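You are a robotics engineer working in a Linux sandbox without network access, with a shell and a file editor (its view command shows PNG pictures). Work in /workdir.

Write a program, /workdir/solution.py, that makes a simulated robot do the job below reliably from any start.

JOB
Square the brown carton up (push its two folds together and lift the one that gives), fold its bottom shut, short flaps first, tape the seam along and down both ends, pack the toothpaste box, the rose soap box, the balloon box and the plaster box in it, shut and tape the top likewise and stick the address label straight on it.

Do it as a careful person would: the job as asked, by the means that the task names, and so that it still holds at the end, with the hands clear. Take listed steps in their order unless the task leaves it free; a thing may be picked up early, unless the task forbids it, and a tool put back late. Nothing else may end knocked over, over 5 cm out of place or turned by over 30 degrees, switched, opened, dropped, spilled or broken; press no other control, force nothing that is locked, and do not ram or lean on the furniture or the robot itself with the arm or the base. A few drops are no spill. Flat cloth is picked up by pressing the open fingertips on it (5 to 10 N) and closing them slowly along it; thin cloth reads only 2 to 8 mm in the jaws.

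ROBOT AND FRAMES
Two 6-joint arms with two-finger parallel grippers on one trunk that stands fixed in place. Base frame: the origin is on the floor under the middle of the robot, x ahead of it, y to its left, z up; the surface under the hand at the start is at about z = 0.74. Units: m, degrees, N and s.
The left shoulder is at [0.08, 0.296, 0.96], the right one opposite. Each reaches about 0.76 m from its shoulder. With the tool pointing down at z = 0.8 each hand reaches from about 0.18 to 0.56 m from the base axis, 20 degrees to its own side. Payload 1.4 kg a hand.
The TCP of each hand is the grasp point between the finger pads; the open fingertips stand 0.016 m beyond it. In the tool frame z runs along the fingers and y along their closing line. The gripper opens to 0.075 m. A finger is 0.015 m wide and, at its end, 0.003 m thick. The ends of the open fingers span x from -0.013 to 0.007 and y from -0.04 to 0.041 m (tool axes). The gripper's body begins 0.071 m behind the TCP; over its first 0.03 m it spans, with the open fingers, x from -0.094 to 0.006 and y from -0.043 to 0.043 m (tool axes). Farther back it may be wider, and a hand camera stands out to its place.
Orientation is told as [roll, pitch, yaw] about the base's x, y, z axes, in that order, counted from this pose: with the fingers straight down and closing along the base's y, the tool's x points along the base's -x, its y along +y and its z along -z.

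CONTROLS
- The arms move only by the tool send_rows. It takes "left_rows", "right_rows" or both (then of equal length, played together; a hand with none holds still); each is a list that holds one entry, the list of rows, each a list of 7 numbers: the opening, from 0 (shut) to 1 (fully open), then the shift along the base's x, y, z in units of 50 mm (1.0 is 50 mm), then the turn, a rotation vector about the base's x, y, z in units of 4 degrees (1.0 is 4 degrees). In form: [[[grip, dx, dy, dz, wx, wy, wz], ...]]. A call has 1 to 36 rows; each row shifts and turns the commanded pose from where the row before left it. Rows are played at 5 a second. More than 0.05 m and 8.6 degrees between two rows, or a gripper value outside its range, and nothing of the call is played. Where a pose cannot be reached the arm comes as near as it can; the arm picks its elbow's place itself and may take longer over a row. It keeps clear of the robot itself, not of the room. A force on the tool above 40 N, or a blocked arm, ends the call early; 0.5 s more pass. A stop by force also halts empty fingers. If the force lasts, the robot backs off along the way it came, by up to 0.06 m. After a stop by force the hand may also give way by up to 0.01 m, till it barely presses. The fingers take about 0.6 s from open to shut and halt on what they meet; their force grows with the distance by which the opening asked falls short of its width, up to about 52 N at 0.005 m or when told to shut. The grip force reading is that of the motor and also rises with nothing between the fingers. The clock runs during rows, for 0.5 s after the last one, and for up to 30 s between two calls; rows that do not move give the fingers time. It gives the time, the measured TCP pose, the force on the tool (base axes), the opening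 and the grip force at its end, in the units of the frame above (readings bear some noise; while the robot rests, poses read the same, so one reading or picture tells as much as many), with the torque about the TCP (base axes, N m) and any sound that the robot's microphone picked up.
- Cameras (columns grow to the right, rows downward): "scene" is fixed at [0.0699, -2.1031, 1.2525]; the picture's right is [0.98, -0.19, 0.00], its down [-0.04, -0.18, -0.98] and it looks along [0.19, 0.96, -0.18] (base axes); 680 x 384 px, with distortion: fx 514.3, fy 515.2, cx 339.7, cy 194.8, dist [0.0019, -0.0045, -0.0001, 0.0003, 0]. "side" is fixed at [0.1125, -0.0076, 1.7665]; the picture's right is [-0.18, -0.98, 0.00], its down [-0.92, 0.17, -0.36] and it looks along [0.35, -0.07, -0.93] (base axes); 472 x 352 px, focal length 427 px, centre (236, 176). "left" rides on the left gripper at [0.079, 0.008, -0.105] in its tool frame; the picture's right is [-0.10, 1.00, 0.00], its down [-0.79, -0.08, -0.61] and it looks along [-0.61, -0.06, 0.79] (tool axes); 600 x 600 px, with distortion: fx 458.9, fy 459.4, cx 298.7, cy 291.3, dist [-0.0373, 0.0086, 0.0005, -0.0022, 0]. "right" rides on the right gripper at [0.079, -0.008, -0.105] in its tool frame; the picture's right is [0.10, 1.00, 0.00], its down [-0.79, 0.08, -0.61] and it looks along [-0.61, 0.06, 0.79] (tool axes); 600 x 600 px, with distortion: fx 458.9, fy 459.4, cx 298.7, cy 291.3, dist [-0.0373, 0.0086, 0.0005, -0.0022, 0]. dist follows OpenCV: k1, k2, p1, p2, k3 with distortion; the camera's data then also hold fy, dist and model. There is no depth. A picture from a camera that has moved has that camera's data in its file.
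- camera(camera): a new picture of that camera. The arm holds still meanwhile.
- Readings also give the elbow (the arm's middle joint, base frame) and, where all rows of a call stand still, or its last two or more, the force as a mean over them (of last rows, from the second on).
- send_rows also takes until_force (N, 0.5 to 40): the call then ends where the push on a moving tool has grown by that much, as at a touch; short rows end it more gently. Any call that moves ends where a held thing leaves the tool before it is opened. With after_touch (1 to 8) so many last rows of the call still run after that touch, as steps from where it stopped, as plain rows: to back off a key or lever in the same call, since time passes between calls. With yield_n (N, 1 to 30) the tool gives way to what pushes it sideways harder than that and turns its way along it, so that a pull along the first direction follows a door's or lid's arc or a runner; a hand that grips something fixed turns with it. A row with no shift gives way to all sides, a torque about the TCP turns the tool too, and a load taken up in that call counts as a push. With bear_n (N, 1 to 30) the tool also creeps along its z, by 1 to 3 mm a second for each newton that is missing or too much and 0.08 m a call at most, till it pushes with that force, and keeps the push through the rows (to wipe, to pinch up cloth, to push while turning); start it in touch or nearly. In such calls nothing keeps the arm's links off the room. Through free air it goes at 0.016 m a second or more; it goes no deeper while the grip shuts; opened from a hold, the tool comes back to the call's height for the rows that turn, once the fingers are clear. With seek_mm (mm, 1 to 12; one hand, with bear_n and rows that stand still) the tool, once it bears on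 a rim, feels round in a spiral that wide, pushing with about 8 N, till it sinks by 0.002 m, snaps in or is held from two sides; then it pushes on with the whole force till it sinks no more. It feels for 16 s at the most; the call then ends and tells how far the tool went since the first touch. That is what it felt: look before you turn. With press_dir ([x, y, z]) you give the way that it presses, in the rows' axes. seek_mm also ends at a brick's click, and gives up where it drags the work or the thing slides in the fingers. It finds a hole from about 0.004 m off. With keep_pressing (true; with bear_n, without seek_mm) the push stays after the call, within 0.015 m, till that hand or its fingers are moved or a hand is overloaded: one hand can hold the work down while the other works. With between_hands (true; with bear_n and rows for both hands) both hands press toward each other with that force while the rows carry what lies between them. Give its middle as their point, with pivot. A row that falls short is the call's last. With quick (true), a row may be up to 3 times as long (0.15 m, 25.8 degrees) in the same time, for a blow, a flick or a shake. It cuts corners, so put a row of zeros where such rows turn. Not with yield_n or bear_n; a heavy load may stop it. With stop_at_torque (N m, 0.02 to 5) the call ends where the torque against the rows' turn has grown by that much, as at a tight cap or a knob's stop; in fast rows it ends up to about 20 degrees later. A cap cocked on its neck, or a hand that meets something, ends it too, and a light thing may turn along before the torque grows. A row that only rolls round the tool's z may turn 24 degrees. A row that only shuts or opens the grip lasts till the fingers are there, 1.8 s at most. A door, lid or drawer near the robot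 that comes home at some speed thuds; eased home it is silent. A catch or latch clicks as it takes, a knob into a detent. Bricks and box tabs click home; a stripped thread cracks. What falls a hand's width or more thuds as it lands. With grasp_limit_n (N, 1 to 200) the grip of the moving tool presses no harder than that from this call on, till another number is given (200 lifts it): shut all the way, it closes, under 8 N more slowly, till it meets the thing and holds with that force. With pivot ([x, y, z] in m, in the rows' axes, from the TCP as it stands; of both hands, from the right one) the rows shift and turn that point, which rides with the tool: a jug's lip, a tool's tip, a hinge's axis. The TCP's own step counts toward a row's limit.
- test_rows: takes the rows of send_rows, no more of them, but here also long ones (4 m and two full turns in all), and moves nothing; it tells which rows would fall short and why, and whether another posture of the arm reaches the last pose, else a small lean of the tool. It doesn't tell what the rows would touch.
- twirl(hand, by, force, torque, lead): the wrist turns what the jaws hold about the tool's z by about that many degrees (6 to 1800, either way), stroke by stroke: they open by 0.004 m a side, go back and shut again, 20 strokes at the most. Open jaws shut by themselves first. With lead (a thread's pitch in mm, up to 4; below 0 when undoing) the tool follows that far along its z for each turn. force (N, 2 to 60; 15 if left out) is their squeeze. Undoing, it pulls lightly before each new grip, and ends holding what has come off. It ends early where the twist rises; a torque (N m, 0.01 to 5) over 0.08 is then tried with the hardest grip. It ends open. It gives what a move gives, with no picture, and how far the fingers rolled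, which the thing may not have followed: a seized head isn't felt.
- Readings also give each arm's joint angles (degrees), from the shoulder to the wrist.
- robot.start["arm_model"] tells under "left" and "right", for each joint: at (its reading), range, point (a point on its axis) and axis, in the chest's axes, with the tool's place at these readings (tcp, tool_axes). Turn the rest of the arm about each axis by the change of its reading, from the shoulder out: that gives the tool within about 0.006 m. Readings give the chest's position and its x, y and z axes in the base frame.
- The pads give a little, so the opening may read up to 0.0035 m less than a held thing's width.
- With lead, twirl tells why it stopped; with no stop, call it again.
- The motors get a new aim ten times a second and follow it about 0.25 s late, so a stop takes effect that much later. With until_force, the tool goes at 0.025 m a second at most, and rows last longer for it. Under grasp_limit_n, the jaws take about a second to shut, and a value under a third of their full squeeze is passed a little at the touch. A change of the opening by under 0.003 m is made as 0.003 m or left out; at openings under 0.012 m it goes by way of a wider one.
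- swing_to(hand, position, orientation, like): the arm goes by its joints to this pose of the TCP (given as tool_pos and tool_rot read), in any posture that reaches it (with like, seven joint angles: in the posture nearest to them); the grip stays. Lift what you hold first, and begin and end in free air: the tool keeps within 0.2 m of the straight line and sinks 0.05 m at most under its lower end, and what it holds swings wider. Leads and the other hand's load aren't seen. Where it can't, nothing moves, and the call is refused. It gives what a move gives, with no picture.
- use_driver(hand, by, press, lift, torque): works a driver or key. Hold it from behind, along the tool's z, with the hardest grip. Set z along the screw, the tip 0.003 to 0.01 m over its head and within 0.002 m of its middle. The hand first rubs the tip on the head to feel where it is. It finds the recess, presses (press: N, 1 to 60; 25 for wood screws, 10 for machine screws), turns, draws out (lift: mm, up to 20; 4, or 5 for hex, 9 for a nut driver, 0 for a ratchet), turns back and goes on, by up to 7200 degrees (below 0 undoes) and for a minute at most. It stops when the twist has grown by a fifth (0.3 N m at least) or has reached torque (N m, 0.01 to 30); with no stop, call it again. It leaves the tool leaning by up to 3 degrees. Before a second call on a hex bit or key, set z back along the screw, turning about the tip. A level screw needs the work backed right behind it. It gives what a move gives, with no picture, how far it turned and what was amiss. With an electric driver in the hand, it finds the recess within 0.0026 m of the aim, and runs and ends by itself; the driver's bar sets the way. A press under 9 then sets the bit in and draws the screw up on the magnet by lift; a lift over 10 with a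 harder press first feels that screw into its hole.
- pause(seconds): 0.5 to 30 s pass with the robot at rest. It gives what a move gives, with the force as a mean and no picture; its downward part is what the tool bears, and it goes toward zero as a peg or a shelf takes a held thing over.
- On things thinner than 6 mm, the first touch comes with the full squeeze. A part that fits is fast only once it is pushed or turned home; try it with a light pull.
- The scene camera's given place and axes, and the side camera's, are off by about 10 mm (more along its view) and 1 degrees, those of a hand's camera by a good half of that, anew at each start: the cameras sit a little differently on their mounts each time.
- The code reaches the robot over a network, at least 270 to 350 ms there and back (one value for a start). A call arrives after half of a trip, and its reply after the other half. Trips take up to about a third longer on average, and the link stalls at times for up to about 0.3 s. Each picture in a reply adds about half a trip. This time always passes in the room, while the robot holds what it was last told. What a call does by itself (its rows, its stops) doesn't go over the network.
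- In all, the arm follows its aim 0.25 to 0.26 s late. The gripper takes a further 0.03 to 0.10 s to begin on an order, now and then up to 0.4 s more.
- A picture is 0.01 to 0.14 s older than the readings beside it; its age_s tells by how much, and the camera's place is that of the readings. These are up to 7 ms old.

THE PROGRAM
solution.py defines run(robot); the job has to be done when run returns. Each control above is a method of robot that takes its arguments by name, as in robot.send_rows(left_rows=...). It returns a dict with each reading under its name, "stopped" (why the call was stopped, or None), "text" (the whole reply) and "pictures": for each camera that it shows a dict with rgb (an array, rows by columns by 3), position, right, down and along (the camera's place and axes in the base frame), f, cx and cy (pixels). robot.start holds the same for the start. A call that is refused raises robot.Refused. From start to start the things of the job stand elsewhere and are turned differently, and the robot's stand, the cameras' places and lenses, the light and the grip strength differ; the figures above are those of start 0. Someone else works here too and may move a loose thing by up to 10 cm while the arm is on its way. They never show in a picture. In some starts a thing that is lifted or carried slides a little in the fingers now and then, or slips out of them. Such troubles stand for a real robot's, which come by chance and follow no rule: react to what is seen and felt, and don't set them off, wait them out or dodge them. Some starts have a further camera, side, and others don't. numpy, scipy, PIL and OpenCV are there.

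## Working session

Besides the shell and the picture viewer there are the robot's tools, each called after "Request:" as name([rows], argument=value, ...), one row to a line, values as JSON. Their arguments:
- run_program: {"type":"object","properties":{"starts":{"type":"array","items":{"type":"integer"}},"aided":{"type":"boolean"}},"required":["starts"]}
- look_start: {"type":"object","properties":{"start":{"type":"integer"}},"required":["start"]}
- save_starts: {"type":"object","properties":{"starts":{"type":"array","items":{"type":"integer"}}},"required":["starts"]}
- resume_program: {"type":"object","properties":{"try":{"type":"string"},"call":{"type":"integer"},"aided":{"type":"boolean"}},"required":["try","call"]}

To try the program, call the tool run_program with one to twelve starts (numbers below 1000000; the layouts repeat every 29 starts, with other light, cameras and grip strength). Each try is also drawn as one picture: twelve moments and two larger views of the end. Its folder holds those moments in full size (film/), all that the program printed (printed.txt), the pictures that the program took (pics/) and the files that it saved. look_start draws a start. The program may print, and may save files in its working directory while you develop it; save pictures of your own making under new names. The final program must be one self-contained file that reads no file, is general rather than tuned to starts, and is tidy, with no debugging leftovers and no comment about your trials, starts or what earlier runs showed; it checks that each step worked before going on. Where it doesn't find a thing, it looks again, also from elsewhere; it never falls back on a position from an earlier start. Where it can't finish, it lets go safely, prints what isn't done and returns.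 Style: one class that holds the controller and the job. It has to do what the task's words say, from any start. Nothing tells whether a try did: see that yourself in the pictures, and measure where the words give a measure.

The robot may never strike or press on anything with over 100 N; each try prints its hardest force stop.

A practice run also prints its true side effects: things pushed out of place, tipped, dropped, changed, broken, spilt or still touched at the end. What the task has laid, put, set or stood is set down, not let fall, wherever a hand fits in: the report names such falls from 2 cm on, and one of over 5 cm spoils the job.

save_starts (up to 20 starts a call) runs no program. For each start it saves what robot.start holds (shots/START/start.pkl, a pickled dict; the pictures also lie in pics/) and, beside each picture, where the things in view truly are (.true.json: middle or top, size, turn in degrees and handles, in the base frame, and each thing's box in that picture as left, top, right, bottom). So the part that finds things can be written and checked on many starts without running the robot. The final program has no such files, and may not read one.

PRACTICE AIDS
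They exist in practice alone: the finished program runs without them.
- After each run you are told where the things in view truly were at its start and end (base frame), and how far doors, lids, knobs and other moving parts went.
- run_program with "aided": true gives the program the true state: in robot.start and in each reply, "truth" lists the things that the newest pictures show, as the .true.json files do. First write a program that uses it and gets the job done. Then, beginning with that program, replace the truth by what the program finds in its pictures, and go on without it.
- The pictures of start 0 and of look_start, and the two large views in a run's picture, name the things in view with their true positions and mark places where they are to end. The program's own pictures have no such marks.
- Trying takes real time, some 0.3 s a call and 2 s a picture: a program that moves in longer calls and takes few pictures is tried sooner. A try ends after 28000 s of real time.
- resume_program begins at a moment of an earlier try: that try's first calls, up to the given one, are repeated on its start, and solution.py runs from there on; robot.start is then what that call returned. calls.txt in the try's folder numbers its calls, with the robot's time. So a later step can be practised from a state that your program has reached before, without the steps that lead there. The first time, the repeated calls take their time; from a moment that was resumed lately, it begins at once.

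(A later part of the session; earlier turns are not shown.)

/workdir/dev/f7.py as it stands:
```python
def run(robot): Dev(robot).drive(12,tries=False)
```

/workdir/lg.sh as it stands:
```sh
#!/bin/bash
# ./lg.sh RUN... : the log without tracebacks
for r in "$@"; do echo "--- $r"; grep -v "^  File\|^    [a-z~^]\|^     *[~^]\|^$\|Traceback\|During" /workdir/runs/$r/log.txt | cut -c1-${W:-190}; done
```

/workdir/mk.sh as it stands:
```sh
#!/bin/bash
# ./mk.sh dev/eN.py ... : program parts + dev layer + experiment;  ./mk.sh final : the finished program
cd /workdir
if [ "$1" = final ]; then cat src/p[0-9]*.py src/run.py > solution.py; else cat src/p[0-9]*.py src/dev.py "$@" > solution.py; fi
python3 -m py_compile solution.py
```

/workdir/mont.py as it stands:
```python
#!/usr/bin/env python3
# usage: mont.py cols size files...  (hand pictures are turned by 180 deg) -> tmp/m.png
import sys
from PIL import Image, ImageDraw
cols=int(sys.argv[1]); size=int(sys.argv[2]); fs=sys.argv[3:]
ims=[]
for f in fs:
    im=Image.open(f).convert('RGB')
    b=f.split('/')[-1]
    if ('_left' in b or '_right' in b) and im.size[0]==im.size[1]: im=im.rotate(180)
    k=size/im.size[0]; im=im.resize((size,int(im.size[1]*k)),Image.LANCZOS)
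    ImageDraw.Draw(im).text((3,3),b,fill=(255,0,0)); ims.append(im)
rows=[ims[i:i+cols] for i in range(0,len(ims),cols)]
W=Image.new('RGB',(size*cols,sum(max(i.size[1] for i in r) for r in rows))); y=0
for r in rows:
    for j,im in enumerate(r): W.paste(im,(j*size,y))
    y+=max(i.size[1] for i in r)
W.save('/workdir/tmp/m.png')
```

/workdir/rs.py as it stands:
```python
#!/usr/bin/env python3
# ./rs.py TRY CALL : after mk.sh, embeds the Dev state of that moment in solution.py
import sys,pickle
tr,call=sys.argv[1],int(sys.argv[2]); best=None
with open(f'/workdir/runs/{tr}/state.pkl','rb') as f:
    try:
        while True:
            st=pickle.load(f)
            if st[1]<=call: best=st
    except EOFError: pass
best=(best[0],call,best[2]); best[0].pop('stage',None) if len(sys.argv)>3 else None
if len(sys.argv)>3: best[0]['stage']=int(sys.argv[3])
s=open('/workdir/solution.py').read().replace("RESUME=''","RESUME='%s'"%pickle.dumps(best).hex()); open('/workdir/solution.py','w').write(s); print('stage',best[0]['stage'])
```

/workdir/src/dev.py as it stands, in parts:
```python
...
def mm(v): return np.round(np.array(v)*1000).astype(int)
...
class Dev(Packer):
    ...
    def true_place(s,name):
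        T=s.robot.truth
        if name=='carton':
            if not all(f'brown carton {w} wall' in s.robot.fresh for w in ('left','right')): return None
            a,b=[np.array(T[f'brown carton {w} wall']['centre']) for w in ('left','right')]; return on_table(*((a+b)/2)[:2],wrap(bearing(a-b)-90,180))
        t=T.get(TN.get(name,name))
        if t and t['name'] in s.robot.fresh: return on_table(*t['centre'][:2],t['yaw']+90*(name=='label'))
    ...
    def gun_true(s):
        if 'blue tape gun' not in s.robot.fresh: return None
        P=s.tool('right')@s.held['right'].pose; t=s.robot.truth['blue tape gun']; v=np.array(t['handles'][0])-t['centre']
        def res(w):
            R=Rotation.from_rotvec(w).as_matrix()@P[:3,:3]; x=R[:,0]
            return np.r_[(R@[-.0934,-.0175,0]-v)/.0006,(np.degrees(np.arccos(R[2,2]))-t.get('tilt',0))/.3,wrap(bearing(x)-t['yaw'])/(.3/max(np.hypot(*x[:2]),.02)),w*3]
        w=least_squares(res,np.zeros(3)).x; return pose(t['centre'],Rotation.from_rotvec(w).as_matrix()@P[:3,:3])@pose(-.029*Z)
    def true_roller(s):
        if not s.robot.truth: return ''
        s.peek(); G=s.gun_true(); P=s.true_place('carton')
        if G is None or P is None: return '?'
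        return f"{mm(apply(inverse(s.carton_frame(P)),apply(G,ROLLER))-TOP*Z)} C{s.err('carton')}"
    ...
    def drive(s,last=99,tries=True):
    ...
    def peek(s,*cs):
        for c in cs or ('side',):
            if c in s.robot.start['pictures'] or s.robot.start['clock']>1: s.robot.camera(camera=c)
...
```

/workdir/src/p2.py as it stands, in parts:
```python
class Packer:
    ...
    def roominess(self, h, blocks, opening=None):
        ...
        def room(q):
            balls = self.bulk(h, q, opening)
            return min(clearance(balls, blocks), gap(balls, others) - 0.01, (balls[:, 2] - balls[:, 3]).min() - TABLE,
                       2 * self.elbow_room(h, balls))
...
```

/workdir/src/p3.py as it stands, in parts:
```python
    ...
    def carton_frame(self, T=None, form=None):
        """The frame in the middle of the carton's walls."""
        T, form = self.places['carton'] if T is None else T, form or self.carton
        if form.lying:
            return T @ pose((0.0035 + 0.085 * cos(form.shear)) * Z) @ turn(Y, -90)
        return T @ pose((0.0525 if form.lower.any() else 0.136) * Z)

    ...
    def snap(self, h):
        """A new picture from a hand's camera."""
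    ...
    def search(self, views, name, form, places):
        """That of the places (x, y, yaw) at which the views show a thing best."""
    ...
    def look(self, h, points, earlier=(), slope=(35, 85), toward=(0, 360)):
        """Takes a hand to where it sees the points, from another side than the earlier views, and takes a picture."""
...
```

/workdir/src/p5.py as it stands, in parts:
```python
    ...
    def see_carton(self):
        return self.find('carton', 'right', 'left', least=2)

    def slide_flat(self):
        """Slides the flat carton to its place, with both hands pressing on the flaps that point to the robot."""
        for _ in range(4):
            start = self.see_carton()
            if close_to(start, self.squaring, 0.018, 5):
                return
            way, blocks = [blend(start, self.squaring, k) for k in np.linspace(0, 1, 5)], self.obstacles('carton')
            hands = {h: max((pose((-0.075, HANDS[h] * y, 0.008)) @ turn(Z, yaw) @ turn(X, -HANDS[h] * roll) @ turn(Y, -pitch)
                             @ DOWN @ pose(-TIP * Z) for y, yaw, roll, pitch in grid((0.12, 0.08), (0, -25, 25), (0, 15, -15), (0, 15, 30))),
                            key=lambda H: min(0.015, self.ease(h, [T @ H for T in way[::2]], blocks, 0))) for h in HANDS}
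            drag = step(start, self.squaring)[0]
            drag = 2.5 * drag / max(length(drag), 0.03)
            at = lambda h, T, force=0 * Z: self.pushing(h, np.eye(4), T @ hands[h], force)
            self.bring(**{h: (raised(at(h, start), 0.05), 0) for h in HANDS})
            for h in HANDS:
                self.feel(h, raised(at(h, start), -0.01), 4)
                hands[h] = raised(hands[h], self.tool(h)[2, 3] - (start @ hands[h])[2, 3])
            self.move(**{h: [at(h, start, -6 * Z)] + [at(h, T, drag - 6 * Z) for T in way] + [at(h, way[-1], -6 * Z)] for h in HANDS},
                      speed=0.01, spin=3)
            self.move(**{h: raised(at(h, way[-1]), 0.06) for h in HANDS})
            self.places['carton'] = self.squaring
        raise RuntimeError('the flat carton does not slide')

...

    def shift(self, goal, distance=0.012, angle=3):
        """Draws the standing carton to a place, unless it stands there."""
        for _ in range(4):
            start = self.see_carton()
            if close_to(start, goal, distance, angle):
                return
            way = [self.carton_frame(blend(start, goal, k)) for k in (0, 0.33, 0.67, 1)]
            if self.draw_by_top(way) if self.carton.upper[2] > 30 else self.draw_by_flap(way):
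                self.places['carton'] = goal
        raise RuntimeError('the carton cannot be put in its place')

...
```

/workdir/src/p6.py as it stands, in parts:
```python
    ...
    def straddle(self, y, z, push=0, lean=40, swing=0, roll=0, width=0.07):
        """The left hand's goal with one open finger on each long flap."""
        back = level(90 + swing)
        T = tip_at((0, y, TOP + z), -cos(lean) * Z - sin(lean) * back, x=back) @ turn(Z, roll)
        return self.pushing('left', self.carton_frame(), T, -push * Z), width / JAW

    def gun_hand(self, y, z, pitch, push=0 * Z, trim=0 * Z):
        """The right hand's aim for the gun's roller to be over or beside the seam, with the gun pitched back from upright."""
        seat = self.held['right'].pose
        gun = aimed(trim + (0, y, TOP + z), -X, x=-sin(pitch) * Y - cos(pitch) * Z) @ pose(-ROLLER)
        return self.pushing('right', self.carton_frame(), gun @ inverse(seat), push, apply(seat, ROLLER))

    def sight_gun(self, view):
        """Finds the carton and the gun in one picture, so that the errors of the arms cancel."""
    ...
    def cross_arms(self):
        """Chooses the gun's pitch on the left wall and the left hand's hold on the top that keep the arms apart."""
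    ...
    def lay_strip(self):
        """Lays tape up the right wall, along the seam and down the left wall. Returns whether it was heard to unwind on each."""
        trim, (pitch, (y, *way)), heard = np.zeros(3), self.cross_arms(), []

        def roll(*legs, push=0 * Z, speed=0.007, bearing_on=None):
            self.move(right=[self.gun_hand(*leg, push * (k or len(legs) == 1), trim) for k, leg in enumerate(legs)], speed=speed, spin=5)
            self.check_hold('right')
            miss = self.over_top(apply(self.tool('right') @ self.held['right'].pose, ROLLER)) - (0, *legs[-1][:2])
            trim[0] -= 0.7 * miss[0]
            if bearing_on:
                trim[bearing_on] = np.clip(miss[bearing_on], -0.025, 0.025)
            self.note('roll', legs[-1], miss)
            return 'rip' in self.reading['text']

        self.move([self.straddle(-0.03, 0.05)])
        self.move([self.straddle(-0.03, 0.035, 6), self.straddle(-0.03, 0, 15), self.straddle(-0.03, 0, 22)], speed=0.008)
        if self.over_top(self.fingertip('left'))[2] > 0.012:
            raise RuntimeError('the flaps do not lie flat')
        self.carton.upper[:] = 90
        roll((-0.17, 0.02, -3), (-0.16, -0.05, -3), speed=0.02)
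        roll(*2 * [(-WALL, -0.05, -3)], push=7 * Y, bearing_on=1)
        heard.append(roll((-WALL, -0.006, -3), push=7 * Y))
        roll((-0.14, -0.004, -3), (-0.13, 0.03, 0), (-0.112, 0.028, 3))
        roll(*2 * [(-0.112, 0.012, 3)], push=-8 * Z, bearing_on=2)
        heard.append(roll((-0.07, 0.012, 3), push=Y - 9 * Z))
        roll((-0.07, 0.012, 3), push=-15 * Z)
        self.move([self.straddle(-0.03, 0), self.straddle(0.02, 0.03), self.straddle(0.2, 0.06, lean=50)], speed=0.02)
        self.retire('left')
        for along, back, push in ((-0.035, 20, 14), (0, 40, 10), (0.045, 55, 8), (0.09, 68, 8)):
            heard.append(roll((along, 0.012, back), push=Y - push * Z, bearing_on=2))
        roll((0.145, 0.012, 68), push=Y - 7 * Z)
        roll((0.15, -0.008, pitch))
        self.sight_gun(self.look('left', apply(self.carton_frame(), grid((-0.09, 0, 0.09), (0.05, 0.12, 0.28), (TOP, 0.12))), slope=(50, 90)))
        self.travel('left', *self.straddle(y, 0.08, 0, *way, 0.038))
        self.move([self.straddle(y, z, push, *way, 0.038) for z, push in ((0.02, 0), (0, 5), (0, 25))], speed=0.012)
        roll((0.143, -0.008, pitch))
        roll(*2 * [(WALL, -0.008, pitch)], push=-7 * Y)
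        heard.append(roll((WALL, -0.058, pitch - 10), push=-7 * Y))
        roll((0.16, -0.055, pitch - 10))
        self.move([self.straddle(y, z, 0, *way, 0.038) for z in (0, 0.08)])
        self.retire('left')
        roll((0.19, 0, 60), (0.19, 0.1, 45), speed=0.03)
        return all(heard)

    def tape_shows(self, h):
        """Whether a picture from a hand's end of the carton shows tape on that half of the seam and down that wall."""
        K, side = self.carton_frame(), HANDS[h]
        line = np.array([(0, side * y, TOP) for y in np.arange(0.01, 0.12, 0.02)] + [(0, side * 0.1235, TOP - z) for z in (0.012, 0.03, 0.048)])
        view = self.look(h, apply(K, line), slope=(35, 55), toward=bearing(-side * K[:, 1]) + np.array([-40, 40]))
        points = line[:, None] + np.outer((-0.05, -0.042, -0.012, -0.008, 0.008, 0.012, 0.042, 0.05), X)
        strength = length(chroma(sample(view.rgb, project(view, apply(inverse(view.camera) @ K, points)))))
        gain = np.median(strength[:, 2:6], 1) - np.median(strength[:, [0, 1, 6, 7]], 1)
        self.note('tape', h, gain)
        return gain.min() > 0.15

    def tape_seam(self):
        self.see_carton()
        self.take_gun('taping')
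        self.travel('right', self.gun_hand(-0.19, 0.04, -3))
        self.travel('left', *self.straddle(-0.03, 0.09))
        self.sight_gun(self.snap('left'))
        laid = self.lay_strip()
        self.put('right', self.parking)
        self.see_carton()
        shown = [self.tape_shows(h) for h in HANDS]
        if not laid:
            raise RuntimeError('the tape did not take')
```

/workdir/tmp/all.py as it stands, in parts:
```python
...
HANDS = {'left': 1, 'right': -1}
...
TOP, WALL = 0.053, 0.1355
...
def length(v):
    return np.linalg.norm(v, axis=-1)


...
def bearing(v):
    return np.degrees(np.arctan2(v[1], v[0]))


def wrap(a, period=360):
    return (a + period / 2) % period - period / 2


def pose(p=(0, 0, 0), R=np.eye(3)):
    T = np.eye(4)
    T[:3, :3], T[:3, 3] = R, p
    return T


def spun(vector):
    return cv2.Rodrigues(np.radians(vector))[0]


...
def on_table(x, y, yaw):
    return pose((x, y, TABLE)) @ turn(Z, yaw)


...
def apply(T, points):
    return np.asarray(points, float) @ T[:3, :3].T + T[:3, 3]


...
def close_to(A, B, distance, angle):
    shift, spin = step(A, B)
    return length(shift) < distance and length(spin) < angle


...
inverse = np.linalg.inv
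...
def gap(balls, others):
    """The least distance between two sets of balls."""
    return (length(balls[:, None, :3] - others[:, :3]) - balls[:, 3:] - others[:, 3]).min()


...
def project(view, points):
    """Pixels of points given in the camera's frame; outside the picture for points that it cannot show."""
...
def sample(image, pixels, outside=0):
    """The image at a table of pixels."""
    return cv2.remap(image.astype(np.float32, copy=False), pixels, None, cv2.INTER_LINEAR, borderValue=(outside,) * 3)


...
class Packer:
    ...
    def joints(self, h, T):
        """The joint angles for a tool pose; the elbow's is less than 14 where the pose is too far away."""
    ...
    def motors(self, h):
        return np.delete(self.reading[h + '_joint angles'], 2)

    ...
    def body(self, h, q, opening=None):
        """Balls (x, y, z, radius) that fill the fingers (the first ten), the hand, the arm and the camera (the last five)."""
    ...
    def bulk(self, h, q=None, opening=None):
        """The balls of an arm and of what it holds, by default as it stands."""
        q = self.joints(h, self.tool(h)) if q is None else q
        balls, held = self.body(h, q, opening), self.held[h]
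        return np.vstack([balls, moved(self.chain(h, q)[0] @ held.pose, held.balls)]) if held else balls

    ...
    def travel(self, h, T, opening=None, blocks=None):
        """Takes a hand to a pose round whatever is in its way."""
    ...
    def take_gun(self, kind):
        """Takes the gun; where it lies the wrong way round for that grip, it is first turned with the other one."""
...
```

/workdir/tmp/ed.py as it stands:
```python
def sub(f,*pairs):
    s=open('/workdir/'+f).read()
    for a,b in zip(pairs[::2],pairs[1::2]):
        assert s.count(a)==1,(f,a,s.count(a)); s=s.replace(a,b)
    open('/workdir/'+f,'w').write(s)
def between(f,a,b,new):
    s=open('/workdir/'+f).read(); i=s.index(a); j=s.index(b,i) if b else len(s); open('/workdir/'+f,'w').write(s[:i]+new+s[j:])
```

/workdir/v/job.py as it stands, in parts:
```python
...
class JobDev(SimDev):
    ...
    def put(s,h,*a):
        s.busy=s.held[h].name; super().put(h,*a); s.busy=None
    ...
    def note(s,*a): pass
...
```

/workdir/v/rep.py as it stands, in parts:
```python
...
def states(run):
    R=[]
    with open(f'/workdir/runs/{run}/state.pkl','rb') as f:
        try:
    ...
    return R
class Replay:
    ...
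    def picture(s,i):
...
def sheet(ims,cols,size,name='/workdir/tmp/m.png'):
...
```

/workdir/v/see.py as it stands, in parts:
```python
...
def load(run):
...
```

```bash
cd /workdir; ./lg.sh 078_start3
```

```text
--- 078_start3
== 12 tape the top #408 t984
   #412 carton [ 461 -113] 20 err [8 1]0.7 sd 0.3 0.1 n 251 ev 0.99
     form 2 [51 86 50 87] bbf:90 btf:52 fbf:90 ftf:49 lbf:90 ltf:88 rtf:88 rw:91
   #414 tape gun [ 348 -516] 40 err [ 6 -3]0.5 sd 0.5 0.3 n 95 ev 0.89
   #417 tape gun [ 349 -515] 38 err [ 7 -2]-0.6 sd 0.4 0.4 n 21 ev 0.99
   #417 confirm tape gun 0.97 21 [1 1] -1.1
   #424 carton [ 462 -111] 19 err ? sd 0.7 0.4 n 107 ev 0.99
   #424 confirm carton 0.97 107 [1 3] -1.1
   #424 carton [ 462 -111] 19 err ? sd 0.7 0.4 n 107 ev 0.99
   #424 gauge [ 0 -2 -1] [-0.1 -1.1 -0.9] sd [0.7 2.3 0.9] [1.2 0.6 1.3] 63
   #427 roll [-160  -50] miss [2 1 4] [-1  0 -3] true ?
   #429 roll [-136  -50] miss [ 1 -2  2] [ 2 -6 -3] rip true ?
   #431 roll [-136   -6] miss [-3  0 -2] [ 1 -6 -5] rip true ?
   #433 roll [-112   28] miss [5 0 3] [ 2  0 -4] true ?
   #435 roll [-112   12] miss [-9  1 -5] [ 0 -1  2] rip true ?
   #437 roll [-70  12] miss [ 3  0 -6] [ 0 -1  6] rip true ?
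   #439 roll [-70  12] miss [  0  -3 -10] [ 1  0 10] true ?
   #443 roll [-35  12] miss [ 1 -2 -6] [ 2 -2 10] rip, rip true ?
   #445 roll [ 0 12] miss [ 4 -3 -2] [ 0 -1  5] rip, rip true ?
   #447 roll [45 12] miss [ 0  0 -1] [ 0 -3  3] rip, rip true ?
   #449 roll [90 12] miss [ 1  0 -1] [ 0 -3  4] rip, rip true ?
   #451 roll [145  12] miss [  2  21 -31] [-1 -3 -3] rip true ?
   #453 roll [150  -8] miss [-2  1  0] [-1 -2 -3] true ?
   >> #455 left hand out of reach, approached as far as the arm can: row 22 (row 22: the arm would meet the other arm; short by 0.006 m and 2.0 degrees)
RuntimeError: an arm cannot get there
ValueError: an arm cannot get there
crash in tape the top #455
```

```bash
cd /workdir; cat v/rep.py | head -40; cat > tmp/g2.py <<'E'
import sys; sys.argv=['x']
exec(open('/workdir/v/see.py').read().split("if __name__")[0])
c=load('078_start3'); S=states('078_start3'); c.__dict__.update(S[-1][0])
r=[x for x in c.robot.R if x[0]==455][0]; c.reading=r[3]; print(len(r[2]['left_rows'][0]), c.offsets, c.opening)
def near(A,B):
    d=length(A[:,None,:3]-B[:,:3])-A[:,3:]-B[:,3]; o=np.dstack(np.unravel_index(np.argsort(d.ravel())[:4],d.shape))[0]; print([(int(i),int(j),round(d[i,j]*1000)) for i,j in o])
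near(c.bulk('left'),c.bulk('right'))
print([c.motors(h) for h in HANDS]); c.bases={h:np.eye(4) for h in HANDS}
near(*[c.body(h,c.motors(h)) for h in HANDS])
E
python3 tmp/g2.py; python3 v/see.py 078_start3 456 457
```

```text
# offline replay helpers: views(run) gives a Dev controller and the hand views of a recorded try
exec(open('/workdir/v/nb.py').read()); exec(open('/workdir/src/dev.py').read())
def records(run):
    R=[]
    with open(f'/workdir/runs/{run}/replies.pkl','rb') as f:
        try:
            while True: R.append(pickle.load(f))
        except EOFError: pass
    return R
def states(run):
    R=[]
    with open(f'/workdir/runs/{run}/state.pkl','rb') as f:
        try:
            while True: R.append(pickle.load(f))
        except EOFError: pass
    return R
class Replay:
    plain=True; Refused=RuntimeError
    def __init__(s,run):
        s.run=run; s.R=records(run); s.start=s.R[0][3]; s.n=0; s.truth={}; s.fresh=[]; s.files=sorted(glob.glob(f'/workdir/runs/{run}/pics/*.png'))
        for n,m,kw,r in s.R:
            for t in r.get('truth') or []: s.truth.setdefault(t['name'],t)
        s.fresh=list(s.truth)
    def picture(s,i):
        n,m,kw,r=s.R[i]; h=kw['camera']; r=dict(r); k=sum(1 for x in s.R[:i+1] if x[1]=='camera')
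        fs=[f for f in s.files if not f.split('/')[-1].startswith('000_')]
        r['pictures']={h:dict(r['pictures'][h],rgb=np.array(Image.open(fs[k-1]).convert('RGB')))}; assert h in fs[k-1],(fs[k-1],h)
        return r
class RepDev(Dev):
    def __init__(s,robot): s.held={h:None for h in HANDS}; super().__init__(robot)
    def save(s): pass
    def view(s,i):
        R=s.robot.R; s.reading=[r for n,m,kw,r in R[:i] if 'left_tool_pos' in r][-1]; s.robot.camera=lambda camera: s.robot.picture(i)
        if hasattr(s.robot,'sync'): s.robot.sync(s,i)
        v=s.snap(R[i][2]['camera']); v.n=R[i][0]; v.truth={t['name']:t for t in R[i][3].get('truth') or []}; return v
    def all_views(s): return [s.view(i) for i,x in enumerate(s.robot.R) if x[1]=='camera' and x[2]['camera'] in HANDS]
def sheet(ims,cols,size,name='/workdir/tmp/m.png'):
    ims=[cv2.resize(np.ascontiguousarray(i),(size,size*i.shape[0]//i.shape[1]),interpolation=cv2.INTER_AREA) for i in ims]; ims+=[ims[0]*0]*(-len(ims)%cols)
    Image.fromarray(np.vstack([np.hstack(ims[i:i+cols]) for i in range(0,len(ims),cols)])).save(name)
PAL={'green':(100,200,100),'white':(255,255,255),'dark':(0,0,0),'brown':(150,100,50),'orange':(255,128,0),'teal':(0,160,160),'pink':(255,100,180),'yellow':(255,255,0),'blue':(0,0,255),'black':(200,0,200)}
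23 {'left': array([-0.2,  0.1,  0.3, -1.2, -0.1,  1.6]), 'right': array([ 0.4, -0.4, -0.4, -3.6,  1.1,  2.3])} {'left': 0.9333333333333335, 'right': 0}
[(10, 26, 49), (9, 26, 49), (10, 25, 51), (9, 27, 56)]
[array([ 60.3,  -1. ,  92.3,  68.3, 123. , -88.6]), array([ 74.6,  62.6,  82.5, -52.5, 146.3, -80.5])]
[(9, 26, 42), (10, 26, 43), (10, 25, 44), (9, 27, 50)]Traceback (most recent call last):
  File "/workdir/v/see.py", line 17, in <module>
    im=c.robot.picture(i)['pictures'][x[2]['camera']]['rgb']; s=max(im.shape); ims.append(np.pad(im,((0,s-im.shape[0]),(0,s-im.shape[1]),(0,0))))
       ~~~~~~~~~~~~~~~^^^
  File "<string>", line 27, in picture
AssertionError: ('/workdir/runs/078_start3/pics/516_side.png', 'scene')
```

View /workdir/tmp/m.png

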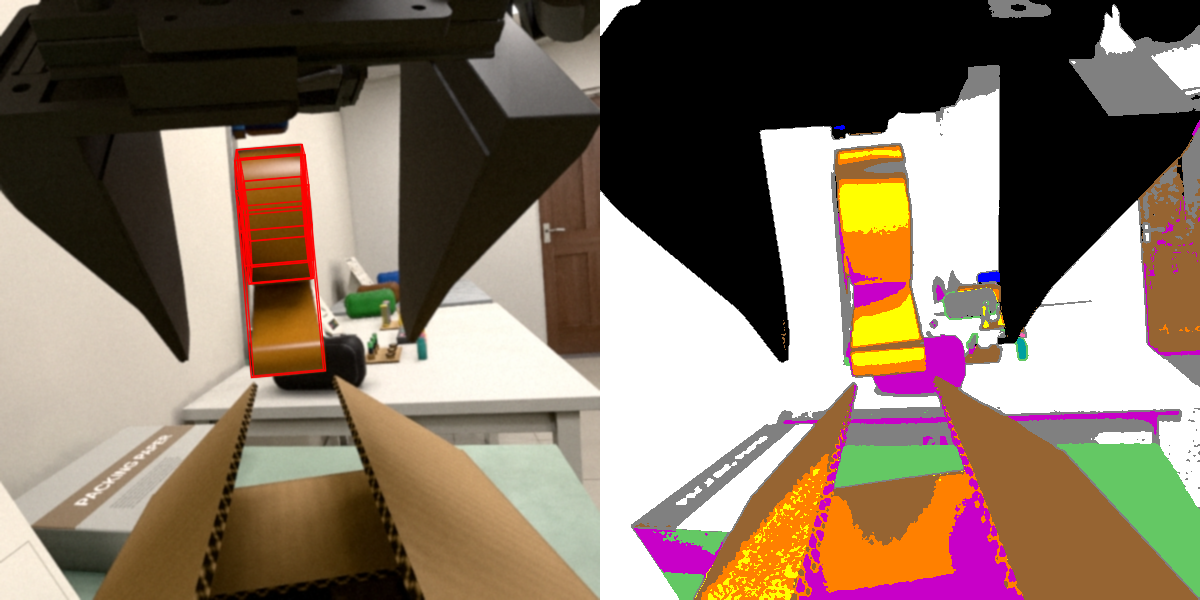

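```bash
cd /workdir; ls runs/078_start3/pics | tail -4; cat >> tmp/g2.py <<'E'
T=c.sent['left']; c.offsets={h:np.zeros(6) for h in HANDS}; B=c.body('right',c.motors('right'))
for k,row in enumerate(r[2]['left_rows'][0]):
    T=pose(T[:3,3]+.05*np.array(row[1:4]),spun(4*np.array(row[4:]))@T[:3,:3])
    if k>14: print(k+1,np.round(c.joints('left',T)),end=' '); near(c.body('left',c.joints('left',T),1),B)
print(r[3]['text'][:700]); print(mm(B[20:34]))
E
python3 tmp/g2.py | tail -42; ./mont.py 2 640 $(ls runs/078_start3/pics/*.png | tail -2)
```

```text
516_side.json
516_side.png
517_scene.json
517_scene.png
[(10, 26, 49), (9, 26, 49), (10, 25, 51), (9, 27, 56)]
[array([ 60.3,  -1. ,  92.3,  68.3, 123. , -88.6]), array([ 74.6,  62.6,  82.5, -52.5, 146.3, -80.5])]
[(9, 26, 42), (10, 26, 43), (10, 25, 44), (9, 27, 50)]
16 [ 37.  -8.  99.  62. 115. -66.] [(30, 22, 84), (5, 22, 105), (30, 21, 105), (1, 16, 105)]
17 [ 41.  -7.  98.  63. 116. -70.] [(30, 22, 83), (9, 27, 104), (30, 21, 104), (5, 22, 105)]
18 [ 45.  -6.  97.  64. 118. -74.] [(30, 22, 83), (9, 27, 91), (9, 26, 94), (10, 26, 98)]
19 [ 49.  -5.  96.  65. 119. -78.] [(9, 27, 79), (9, 26, 80), (30, 22, 82), (10, 26, 83)]
20 [ 53.  -4.  95.  66. 121. -82.] [(9, 26, 67), (9, 27, 68), (10, 26, 69), (10, 25, 75)]
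21 [ 57.  -3.  94.  67. 122. -86.] [(9, 26, 54), (10, 26, 55), (9, 27, 58), (10, 25, 59)]
22 [ 61.  -2.  93.  68. 124. -90.] [(9, 26, 42), (10, 26, 42), (10, 25, 44), (11, 25, 49)]
23 [ 61.  -2.  93.  68. 124. -90.] [(9, 26, 42), (10, 26, 42), (10, 25, 44), (11, 25, 49)]
clock: 1084.3
left_tool_pos: [0.3328, 0.0792, 1.1007]
left_tool_rot: [24.8, 30.0, -136.0]
left_force: [0.2, -1.2, 1.0]
left_wrist_torque: [-0.01, 0.0, -0.01]
left_gripper_width: 0.0748
left_finger_force: 0.1
left_joint angles: [60.3, -1.0, 0.0, 92.3, 68.3, 123.0, -88.6]
left_elbow: [0.0679, 0.2871, 1.224]
left hand out of reach, approached as far as the arm can: row 22 (row 22: the arm would meet the other arm; short by 0.006 m and 2.0 degrees)
right_tool_pos: [0.369, 0.2098, 0.9012]
right_tool_rot: [-88.5, -7.3, 108.1]
right_force: [-1.2, -1.2, -4.8]
right_wrist_torque: [0.34, 0.1, 0.03]
right_gripper_width: 0.0218
right_finger_force: 57.7
right_joint angles: [74.6, 62.6, 0.0, 82.5, -52.5, 
[[ 218  206  911   34]
 [ 185  195  912   34]
 [ 198  202  971   36]
 [ 178  128  915   40]
 [ 128  -55 1081   48]
 [ 145    8 1091   32]
 [ 151   32 1056   32]
 [ 158   56 1021   32]
 [ 165   80  985   32]
 [ 171  104  950   32]
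 [  78 -236  984   42]
 [  90 -190 1009   42]
 [ 103 -145 1033   42]
 [ 115 -100 1057   42]]
```

View /workdir/tmp/m.png

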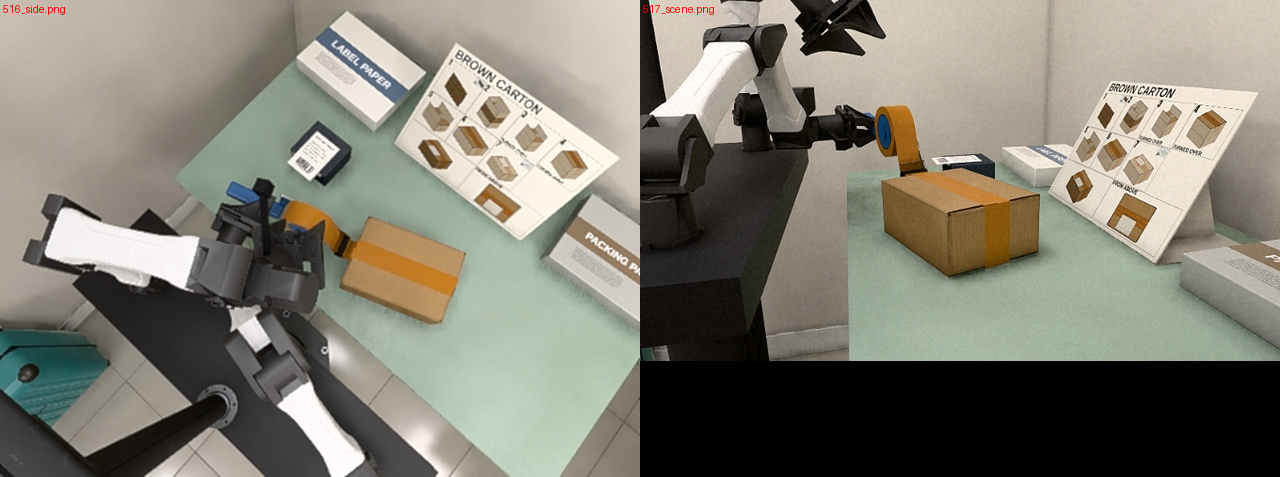

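```bash
cd /workdir; cat > tmp/e.py <<'E'
exec(open('/workdir/tmp/ed.py').read())
sub('src/p2.py','gap(balls, others) - 0.01,','gap(balls, others) - 0.035,')
sub('v/rep.py',"k=sum(1 for x in s.R[:i+1] if x[1]=='camera')","k=1-sum(1 for x in s.R[i:] if x[1]=='camera')")
sub('src/dev.py',"""        s.peek(); G=s.gun_true(); P=s.true_place('carton')
""","""        s.peek(); G=s.gun_true(); P=s.true_place('carton'); P=s.lastP=getattr(s,'lastP',None) if P is None else P
""","""            if not all(f'brown carton {w} wall' in s.robot.fresh for w in ('left','right')): return None
            a,b=[np.array(T[f'brown carton {w} wall']['centre']) for w in ('left','right')]; return on_table(*((a+b)/2)[:2],wrap(bearing(a-b)-90,180))
""","""            for pair,k in ((('left wall','right wall'),90),(('front top flap','back top flap'),0),(('front bottom flap','back bottom flap'),0)):
                P=[T['brown carton '+w] for w in pair if 'brown carton '+w in s.robot.fresh]
                if len(P)==2 and (k or abs(P[0]['now']-P[1]['now'])<2):
                    a,b=[np.array(t['centre']) for t in P]; return on_table(*((a+b)/2)[:2],wrap(bearing(a-b)-k,180))
            return None
""")
E
python3 tmp/e.py; ./mk.sh dev/f7.py; ./rs.py 077_start3 408 12
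```

```text
stage 12
```

Request:
resume_program(try="077_start3", call=408, aided=true)

```text
start 3: the program ran to its end; ended at 1149 s after 77 calls; force stops 0; side effects: none; picture: runs/079_start3/film.png
truly, at the start (base frame, m): toothpaste box middle [0.31, 0.191, 0.756], turned 104.0 degrees; brown carton inside top [0.405, -0.005, 0.828], turned -90.0 degrees; rose soap box middle [0.419, 0.245, 0.755], turned 168.0 degrees; balloon box middle [0.351, 0.367, 0.758], turned 138.0 degrees; plaster box middle [0.335, -0.37, 0.753], turned -93.0 degrees; address label middle [0.535, 0.24, 0.815], turned -90.0 degrees; blue tape gun middle [0.484, -0.441, 0.769], turned 10.0 degrees; brown carton right bottom flap middle [0.36, -0.21, 0.745], turned to -0.0 degrees (shut 90.0, open 0.0); brown carton back bottom flap middle [0.356, -0.175, 0.752], turned to 0.0 degrees (shut 90.0, open 0.0); brown carton right wall middle [0.45, -0.21, 0.745], turned to 2.0 degrees (shut 90.0, open 0.0); brown carton back wall middle [0.45, -0.175, 0.752], turned to 178.0 degrees (shut 90.0, open 0.0); brown carton right top flap middle [0.54, -0.21, 0.745], turned to -0.0 degrees (shut 90.0, open 0.0); brown carton back top flap middle [0.544, -0.175, 0.752], turned to 0.0 degrees (shut 90.0, open 0.0)
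truly, at the end (base frame, m): brown carton middle [0.536, -0.088, 0.792], turned -71.0 degrees; address label middle [0.535, 0.24, 0.815], turned -90.0 degrees; brown carton left top flap middle [0.427, -0.041, 0.839], turned to 90.0 degrees (shut 90.0, open 0.0); brown carton right top flap middle [0.48, -0.189, 0.839], turned to 90.0 degrees (shut 90.0, open 0.0); brown carton right wall middle [0.493, -0.23, 0.792], turned to 91.2 degrees (shut 90.0, open 0.0); brown carton left wall middle [0.413, 0.001, 0.792], turned to 91.2 degrees (shut 90.0, open 0.0); brown carton back top flap middle [0.412, -0.127, 0.843], turned to 90.3 degrees (shut 90.0, open 0.0); brown carton front top flap middle [0.495, -0.102, 0.843], turned to 90.3 degrees (shut 90.0, open 0.0); brown carton back wall middle [0.371, -0.141, 0.792], turned to 88.8 degrees (shut 90.0, open 0.0); brown carton right bottom flap middle [0.48, -0.189, 0.745], turned to 89.7 degrees (shut 90.0, open 0.0); brown carton back bottom flap middle [0.412, -0.127, 0.742], turned to 90.0 degrees (shut 90.0, open 0.0); brown carton front bottom flap middle [0.495, -0.102, 0.742], turned to 90.0 degrees (shut 90.0, open 0.0); blue tape gun middle [0.334, -0.521, 0.769], turned 40.0 degrees; label feeder middle [0.561, 0.24, 0.777], turned -90.0 degrees; leaflet middle [0.829, -0.09, 0.873], turned -90.0 degrees
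truly, parts that move: brown carton right bottom flap turns from 90 (shut) to 0 (open) degrees: -0 at the start, -0 to 89.7 on the way, 89.7 at the end; brown carton back bottom flap turns from 90 (shut) to 0 (open) degrees: 0 at the start, 0 to 90 on the way, 90 at the end; brown carton right wall turns from 90 (shut) to 0 (open) degrees: 2 at the start, 2 to 91.2 on the way, 91.2 at the end; brown carton back wall turns from 90 (shut) to 0 (open) degrees: 178 at the start, 88.8 to 178 on the way, 88.8 at the end; brown carton right top flap turns from 90 (shut) to 0 (open) degrees: -0 at the start, -0 to 90 on the way, 90 at the end; brown carton back top flap turns from 90 (shut) to 0 (open) degrees: 0 at the start, 0 to 90.3 on the way, 90.3 at the end; brown carton left top flap turns from 90 (shut) to 0 (open) degrees: 88.4 at the start, 88.4 to 90 on the way, 90 at the end; brown carton front top flap turns from 90 (shut) to 0 (open) degrees: 49.2 at the start, 49.2 to 90.3 on the way, 90.3 at the end
done
```

```bash
cd /workdir; ./lg.sh 079_start3 | tail -n +8
```

```text
   #424 carton [ 462 -111] 19 err [8 3]2.0 sd 0.7 0.3 n 118 ev 0.99
   #424 confirm carton 0.97 118 [2 2] -0.4
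   #424 carton [ 462 -111] 19 err [8 3]2.0 sd 0.7 0.3 n 118 ev 0.99
   #424 gauge [-3 -1 -1] [-0.3 -4.1 -0.4] sd [0.7 2.4 0.9] [1.3 0.5 1.2] 54
   #427 roll [-160  -50] miss [2 0 4] [ 0 -1 -2] true [   6 -154  -45] C[8 3]2.0
   #429 roll [-136  -50] miss [0 1 2] [ 2 -6 -3] rip true [   9 -135  -47] C[8 3]2.0
   #431 roll [-136   -6] miss [-3  2 -1] [ 4 -7 -6] rip true [   4 -134   -6] C[8 3]2.0
   #433 roll [-112   28] miss [5 3 4] [ 2  0 -4] true [  10 -104   34] C[8 3]2.0
   #435 roll [-112   12] miss [-9  4 -4] [-1 -1  3] rip true [  -4 -103   11] C[8 3]2.0
   #437 roll [-70  12] miss [ 2  2 -5] [ 1 -1  6] rip true [  9 -62  12] C[8 3]2.0
   #439 roll [-70  12] miss [-1  1 -8] [-1  0 11] true [  3 -63  11] C[8 3]2.0
   #443 roll [-35  12] miss [ 1 -1 -6] [ 1 -2  8] rip, rip true [  4 -30  11] C[8 3]2.0
   #445 roll [ 0 12] miss [ 5  1 -2] [1 1 6] rip, rip true [ 1  4 10] C[8 3]2.0
   #447 roll [45 12] miss [ 0  5 -2] [ 0 -2  4] rip, rip true [-5 51  9] C[8 3]2.0
   #449 roll [90 12] miss [ 0  2 -2] [ 1 -2  4] rip, rip true [-8 91 10] C[8 3]2.0
   #451 roll [145  12] miss [  3  25 -31] [ 0  2 -4] rip true [ -7 171 -22] C[8 3]2.0
   #453 roll [150  -8] miss [-3  3 -1] [ 0 -3 -3] true [-13 151 -12] C[8 3]2.0
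   #456 carton [ 461 -116] 19 err [ 8 -1]2.5 sd 0.4 0.2 n 265 ev 1.00
   #456 confirm carton 0.98 265 [ 0 -5] 0.5
   #456 carton [ 461 -116] 19 err [ 8 -1]2.5 sd 0.4 0.2 n 265 ev 1.00
   #456 gauge [ 6  0 -1] [0. 3. 0.] sd [0.9 2.1 2.3] [1.1 1.1 1.4] 40
   #459 roll [143  -8] miss [-3  2 -2] [ 0  2 -4] true [  1 147 -12] C[ 8 -1]0.1
   #461 roll [136  -8] miss [-6 -4  0] [-1  9 -5] rip true [ -2 135 -10] C[ 8 -1]0.1
   #463 roll [136 -58] miss [-1 -6  4] [-1  8 -6] rip, snap, rip true [  4 135 -57] C[ 8 -1]0.1
   #465 roll [160 -55] miss [6 0 1] [ 0 -2 -3] true [ 10 161 -56] C[ 8 -1]0.1
   #469 roll [190 100] miss [-1  1  1] [ 1  3 -6] snap true [ -6 197 102] C[ 8 -1]2.5
   #481 carton [ 463 -114] 19 err [10  1]0.1 sd 0.2 0.1 n 406 ev 1.00
     form 1 [90 90 90 90] bbf:90 btf:90 fbf:90 ftf:90 ltf:90 rtf:90 rw:91
   #483 tape left [78 78 81 82 80 83 61 53 48]
   #485 tape right [ 89  91  92  96 100 103  35  22  27]
done
```

```bash
cd /workdir; cat > tmp/pc.py <<'E'
# python3 tmp/pc.py RUN n... : raw pictures of those calls -> tmp/m.png
import sys; A=sys.argv[1:]
exec(open('/workdir/v/rep.py').read())
R=Replay(A[0]); ims=[]
for i,x in enumerate(R.R):
    if x[1]=='camera' and str(x[0]) in A[1:]:
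        h=x[2]['camera']; im=R.picture(i)['pictures'][h]['rgb']; s=max(im.shape); im=np.rot90(im,2) if h in HANDS else im
        ims.append(np.pad(im,((0,s-im.shape[0]),(0,s-im.shape[1]),(0,0))))
sheet(ims,min(len(ims),4 if len(ims)!=6 else 3),500 if len(ims)<4 else 380)
E
python3 tmp/pc.py 079_start3 456 483 485
```

```text
(no output)
```

View /workdir/tmp/m.png

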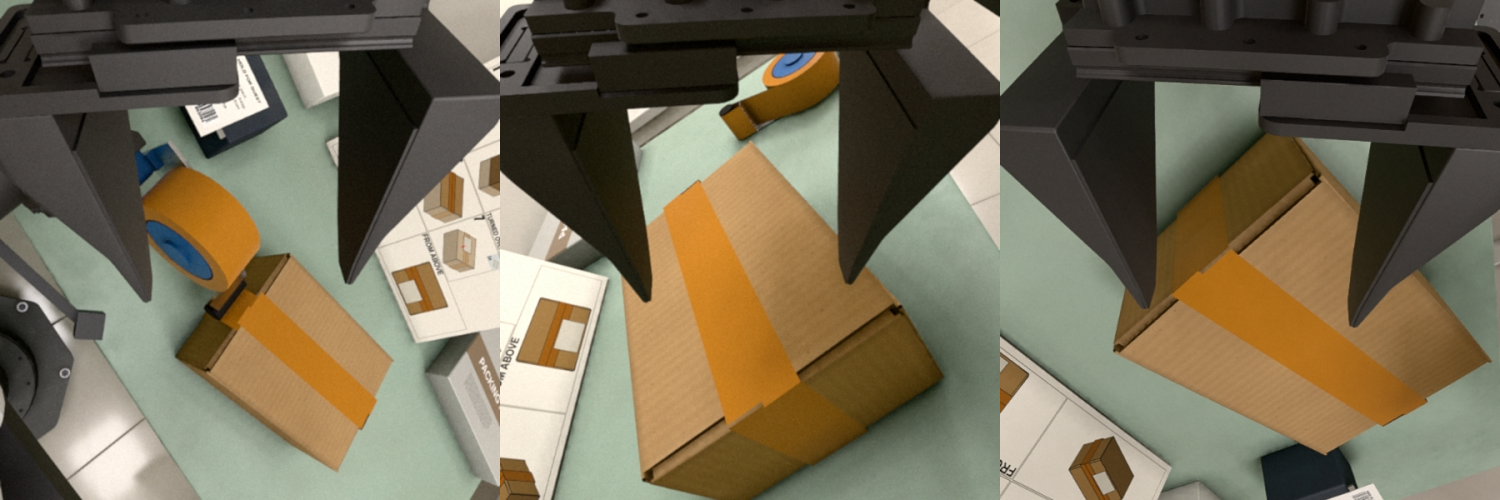

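```bash
cd /workdir; cat > tmp/g3.py <<'E'
import sys; sys.argv=['x']
exec(open('/workdir/v/see.py').read().split("if __name__")[0])
c=load('079_start3')
for n,h in ((483,'left'),(485,'right')):
    view=c.view([i for i,x in enumerate(c.robot.R) if x[0]==n][0]); K, side = c.carton_frame(), HANDS[h]
    line = np.array([(0, side * y, TOP) for y in np.arange(0.01, 0.12, 0.04)] + [(0, side * 0.1235, TOP - z) for z in (0.012, 0.03, 0.048)])
    points = line[:, None] + np.outer((-0.05, -0.042, -0.012, -0.008, 0.008, 0.012, 0.042, 0.05), X)
    rgb=sample(view.rgb, project(view, apply(inverse(view.camera) @ K, points))); print(rgb[:,[0,2,5,7]].reshape(-1,12).round().astype(int))
    f=np.log(rgb+4)@(2,0,-1); print((100*(np.median(f[:,2:6],1)-np.median(f[:,[0,1,6,7]],1))).round())
E
python3 tmp/g3.py
```

```text
[[188 146  94 208 133  38 211 134  40 202 157 105]
 [164 124  74 192 120  30 204 131  37 198 154 102]
 [147 109  60 180 113  27 193 123  32 193 150  99]
 [ 96  72  25 118  77  13 123  81  17 109  82  34]
 [ 98  73  25 119  79  15 121  80  17 106  80  32]
 [ 93  70  22 116  78  15 117  78  15 101  76  28]]
[103. 106. 108.  87.  79.  77.]
[[155 117  75 176 110  28 179 111  27 172 133  88]
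 [158 120  77 176 109  25 179 111  26 169 131  86]
 [161 123  78 177 111  24 177 110  24 165 127  84]
 [ 85  63  22 109  72  20 111  74  22  73  57  35]
 [ 86  63  22 107  72  22 108  74  25  50  42  33]
 [ 88  65  24 101  67  16 104  71  23  48  40  32]]
[115. 121. 128.  59.  43.  44.]
```

```bash
cd /workdir; cat > tmp/e.py <<'E'
exec(open('/workdir/tmp/ed.py').read())
between('src/p6.py','    def tape_shows(',None,'''    def tape_shows(self, h):
        """Whether a picture from a hand's end of the carton shows tape on that half of the seam and down that wall."""
        K, side = self.carton_frame(), HANDS[h]
        line = [(0, side * y, TOP) for y in np.arange(0.01, 0.12, 0.02)] + [(0, side * 0.1235, TOP - z) for z in (0.012, 0.03)]
        points = apply(K, np.array(line)[:, None] + np.outer((-0.012, -0.008, 0.008, 0.012, -0.05, -0.042, 0.042, 0.05), X))
        view = self.look(h, points[:, 4:].reshape(-1, 3), slope=(35, 55), toward=bearing(-side * K[:, 1]) + np.array([-40, 40]))
        glow = np.log(sample(view.rgb, project(view, apply(inverse(view.camera), points))) + 4) @ (2, 0, -1)
        gain = np.median(glow[:, :4], 1) - np.median(glow[:, 4:], 1)
        self.note('tape', h, gain)
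        return gain.min() > 0.2

    def tape_seam(self):
        for strips in range(3):
            self.see_carton()
            if self.carton.upper.min() > 80 and all(map(self.tape_shows, HANDS)):
                return
            if strips < 2:
                self.shift(self.bench, 0.025, 12)
                self.take_gun('taping')
                self.travel('right', self.gun_hand(-0.19, 0.04, -3))
                self.travel('left', *self.straddle(-0.03, 0.09))
                self.sight_gun(self.snap('left'))
                self.lay_strip()
                self.put('right', self.parking)
        raise RuntimeError('the tape does not take')
''')
sub('src/p6.py',' Returns whether it was heard to unwind on each."""','"""',
'trim, (pitch, (y, *way)), heard = np.zeros(3), self.cross_arms(), []','trim, (pitch, (y, *way)) = np.zeros(3), self.cross_arms()',
"            return 'rip' in self.reading['text']\n","",
"heard.append(roll((-WALL, -0.006, -3), push=7 * Y))","roll((-WALL, -0.006, -3), push=7 * Y)",
"heard.append(roll((-0.07, 0.012, 3), push=Y - 9 * Z))","roll((-0.07, 0.012, 3), push=Y - 9 * Z)",
"heard.append(roll((along, 0.012, back), push=Y - push * Z, bearing_on=2))","roll((along, 0.012, back), push=Y - push * Z, bearing_on=2)",
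"        heard.append(roll((WALL, -0.058, pitch - 10), push=-7 * Y))\n","        roll((WALL, -0.034, pitch - 4), push=-7 * Y)\n        roll((WALL, -0.058, pitch - 10), push=-7 * Y)\n",
"        return all(heard)\n","")
sub('src/p5.py','''        for _ in range(4):
            start = self.see_carton()
            if close_to(start, goal, distance, angle):''','''        for tries in range(4):
            start = self.see_carton() if tries or not seen else self.places['carton']
            if close_to(start, goal, distance, angle):''','def shift(self, goal, distance=0.012, angle=3):','def shift(self, goal, distance=0.012, angle=3, seen=False):')
sub('src/p6.py','self.shift(self.bench, 0.025, 12)','self.shift(self.bench, 0.025, 12, seen=True)')
E
python3 tmp/e.py; cat > dev/f1.py <<'E'
def run(robot): Dev(robot).drive()
E
cat > sh.py <<'E'
#!/usr/bin/env python3
# ./sh.py NNN : terse log of all starts of a run
import sys,glob,re
for d in sorted(glob.glob(f'/workdir/runs/{sys.argv[1]}*')):
    try: L=open(d+'/log.txt').read().split('\n')
    except OSError: print('---',d,'no log'); continue
    print('---',d.split('/')[-1],end=' '); snd=''
    for l in L:
        if l.startswith('=='): print((f'[{snd}]' if snd else '')+re.sub(r'== (\d+) .* (#\d+).*',r'\1\2',l),end=' '); snd=''
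        elif ' roll ' in l: m=l.split(' true')[0]; snd+=''.join(w[0] for w in re.findall('rip|snap|thud',m)) + '.'
        elif ' tape left' in l or ' tape right' in l: print('T'+str(min(map(int,re.findall(r'-?\d+',l.split('[')[1])))),end=' ')
        elif re.search(r'Trying|STOP|>> |Error|<\w+:\d|crash|gave up|^done|label \[.*\] -?\d\.\d\d\d|straight',l): print('\n   ',l.strip()[:170],end=' ')
    print()
E
chmod +x sh.py; ./mk.sh dev/f1.py; python3 v/job.py 8 2>&1 | tail -8
```

```text
8
near 0.37 cpu 33 calls 239 pics 35 t 358
  fold the botto: r-reach -4 draw_by_flap:1237<shift:1220
  tape the bottom: FAIL the tape does not take tape_seam:1422
```

```bash
cd /workdir; grep -n "class \|def " v/job.py | head -30
```

```text
3:class JobSim(Sim):
5:    def watch(s):
9:        def rec(k,v):
20:    def where(s):
26:    def extra(s):
31:class JobDev(SimDev):
33:    def grip(s,h,width,force): s.play({h:[(s.aim[h],width/JAW)]}); return True
34:    def holds(s,h): return s.held[h] is not None
35:    def feel(s,h,T,force):
37:    def take(s,name,*a): s.busy=name; return super().take(name,*a)
38:    def put(s,h,*a):
40:    def pushing(s,h,K,T,force=(0,0,0),at=TIP*Z): return K@T
41:    def play(s,paths,**kw):
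48:    def spot(s,*a): return True if s.quick else super().spot(*a)
49:    def still_there(s,*a): return True if s.quick else super().still_there(*a)
50:    def confirm(s,*a): return None if s.quick else super().confirm(*a)
51:    def gauge(s,*a): return None if s.quick else super().gauge(*a)
52:    def note(s,*a): pass
53:def start(k,err=0):
60:def job(k,err=0,only=None):
```

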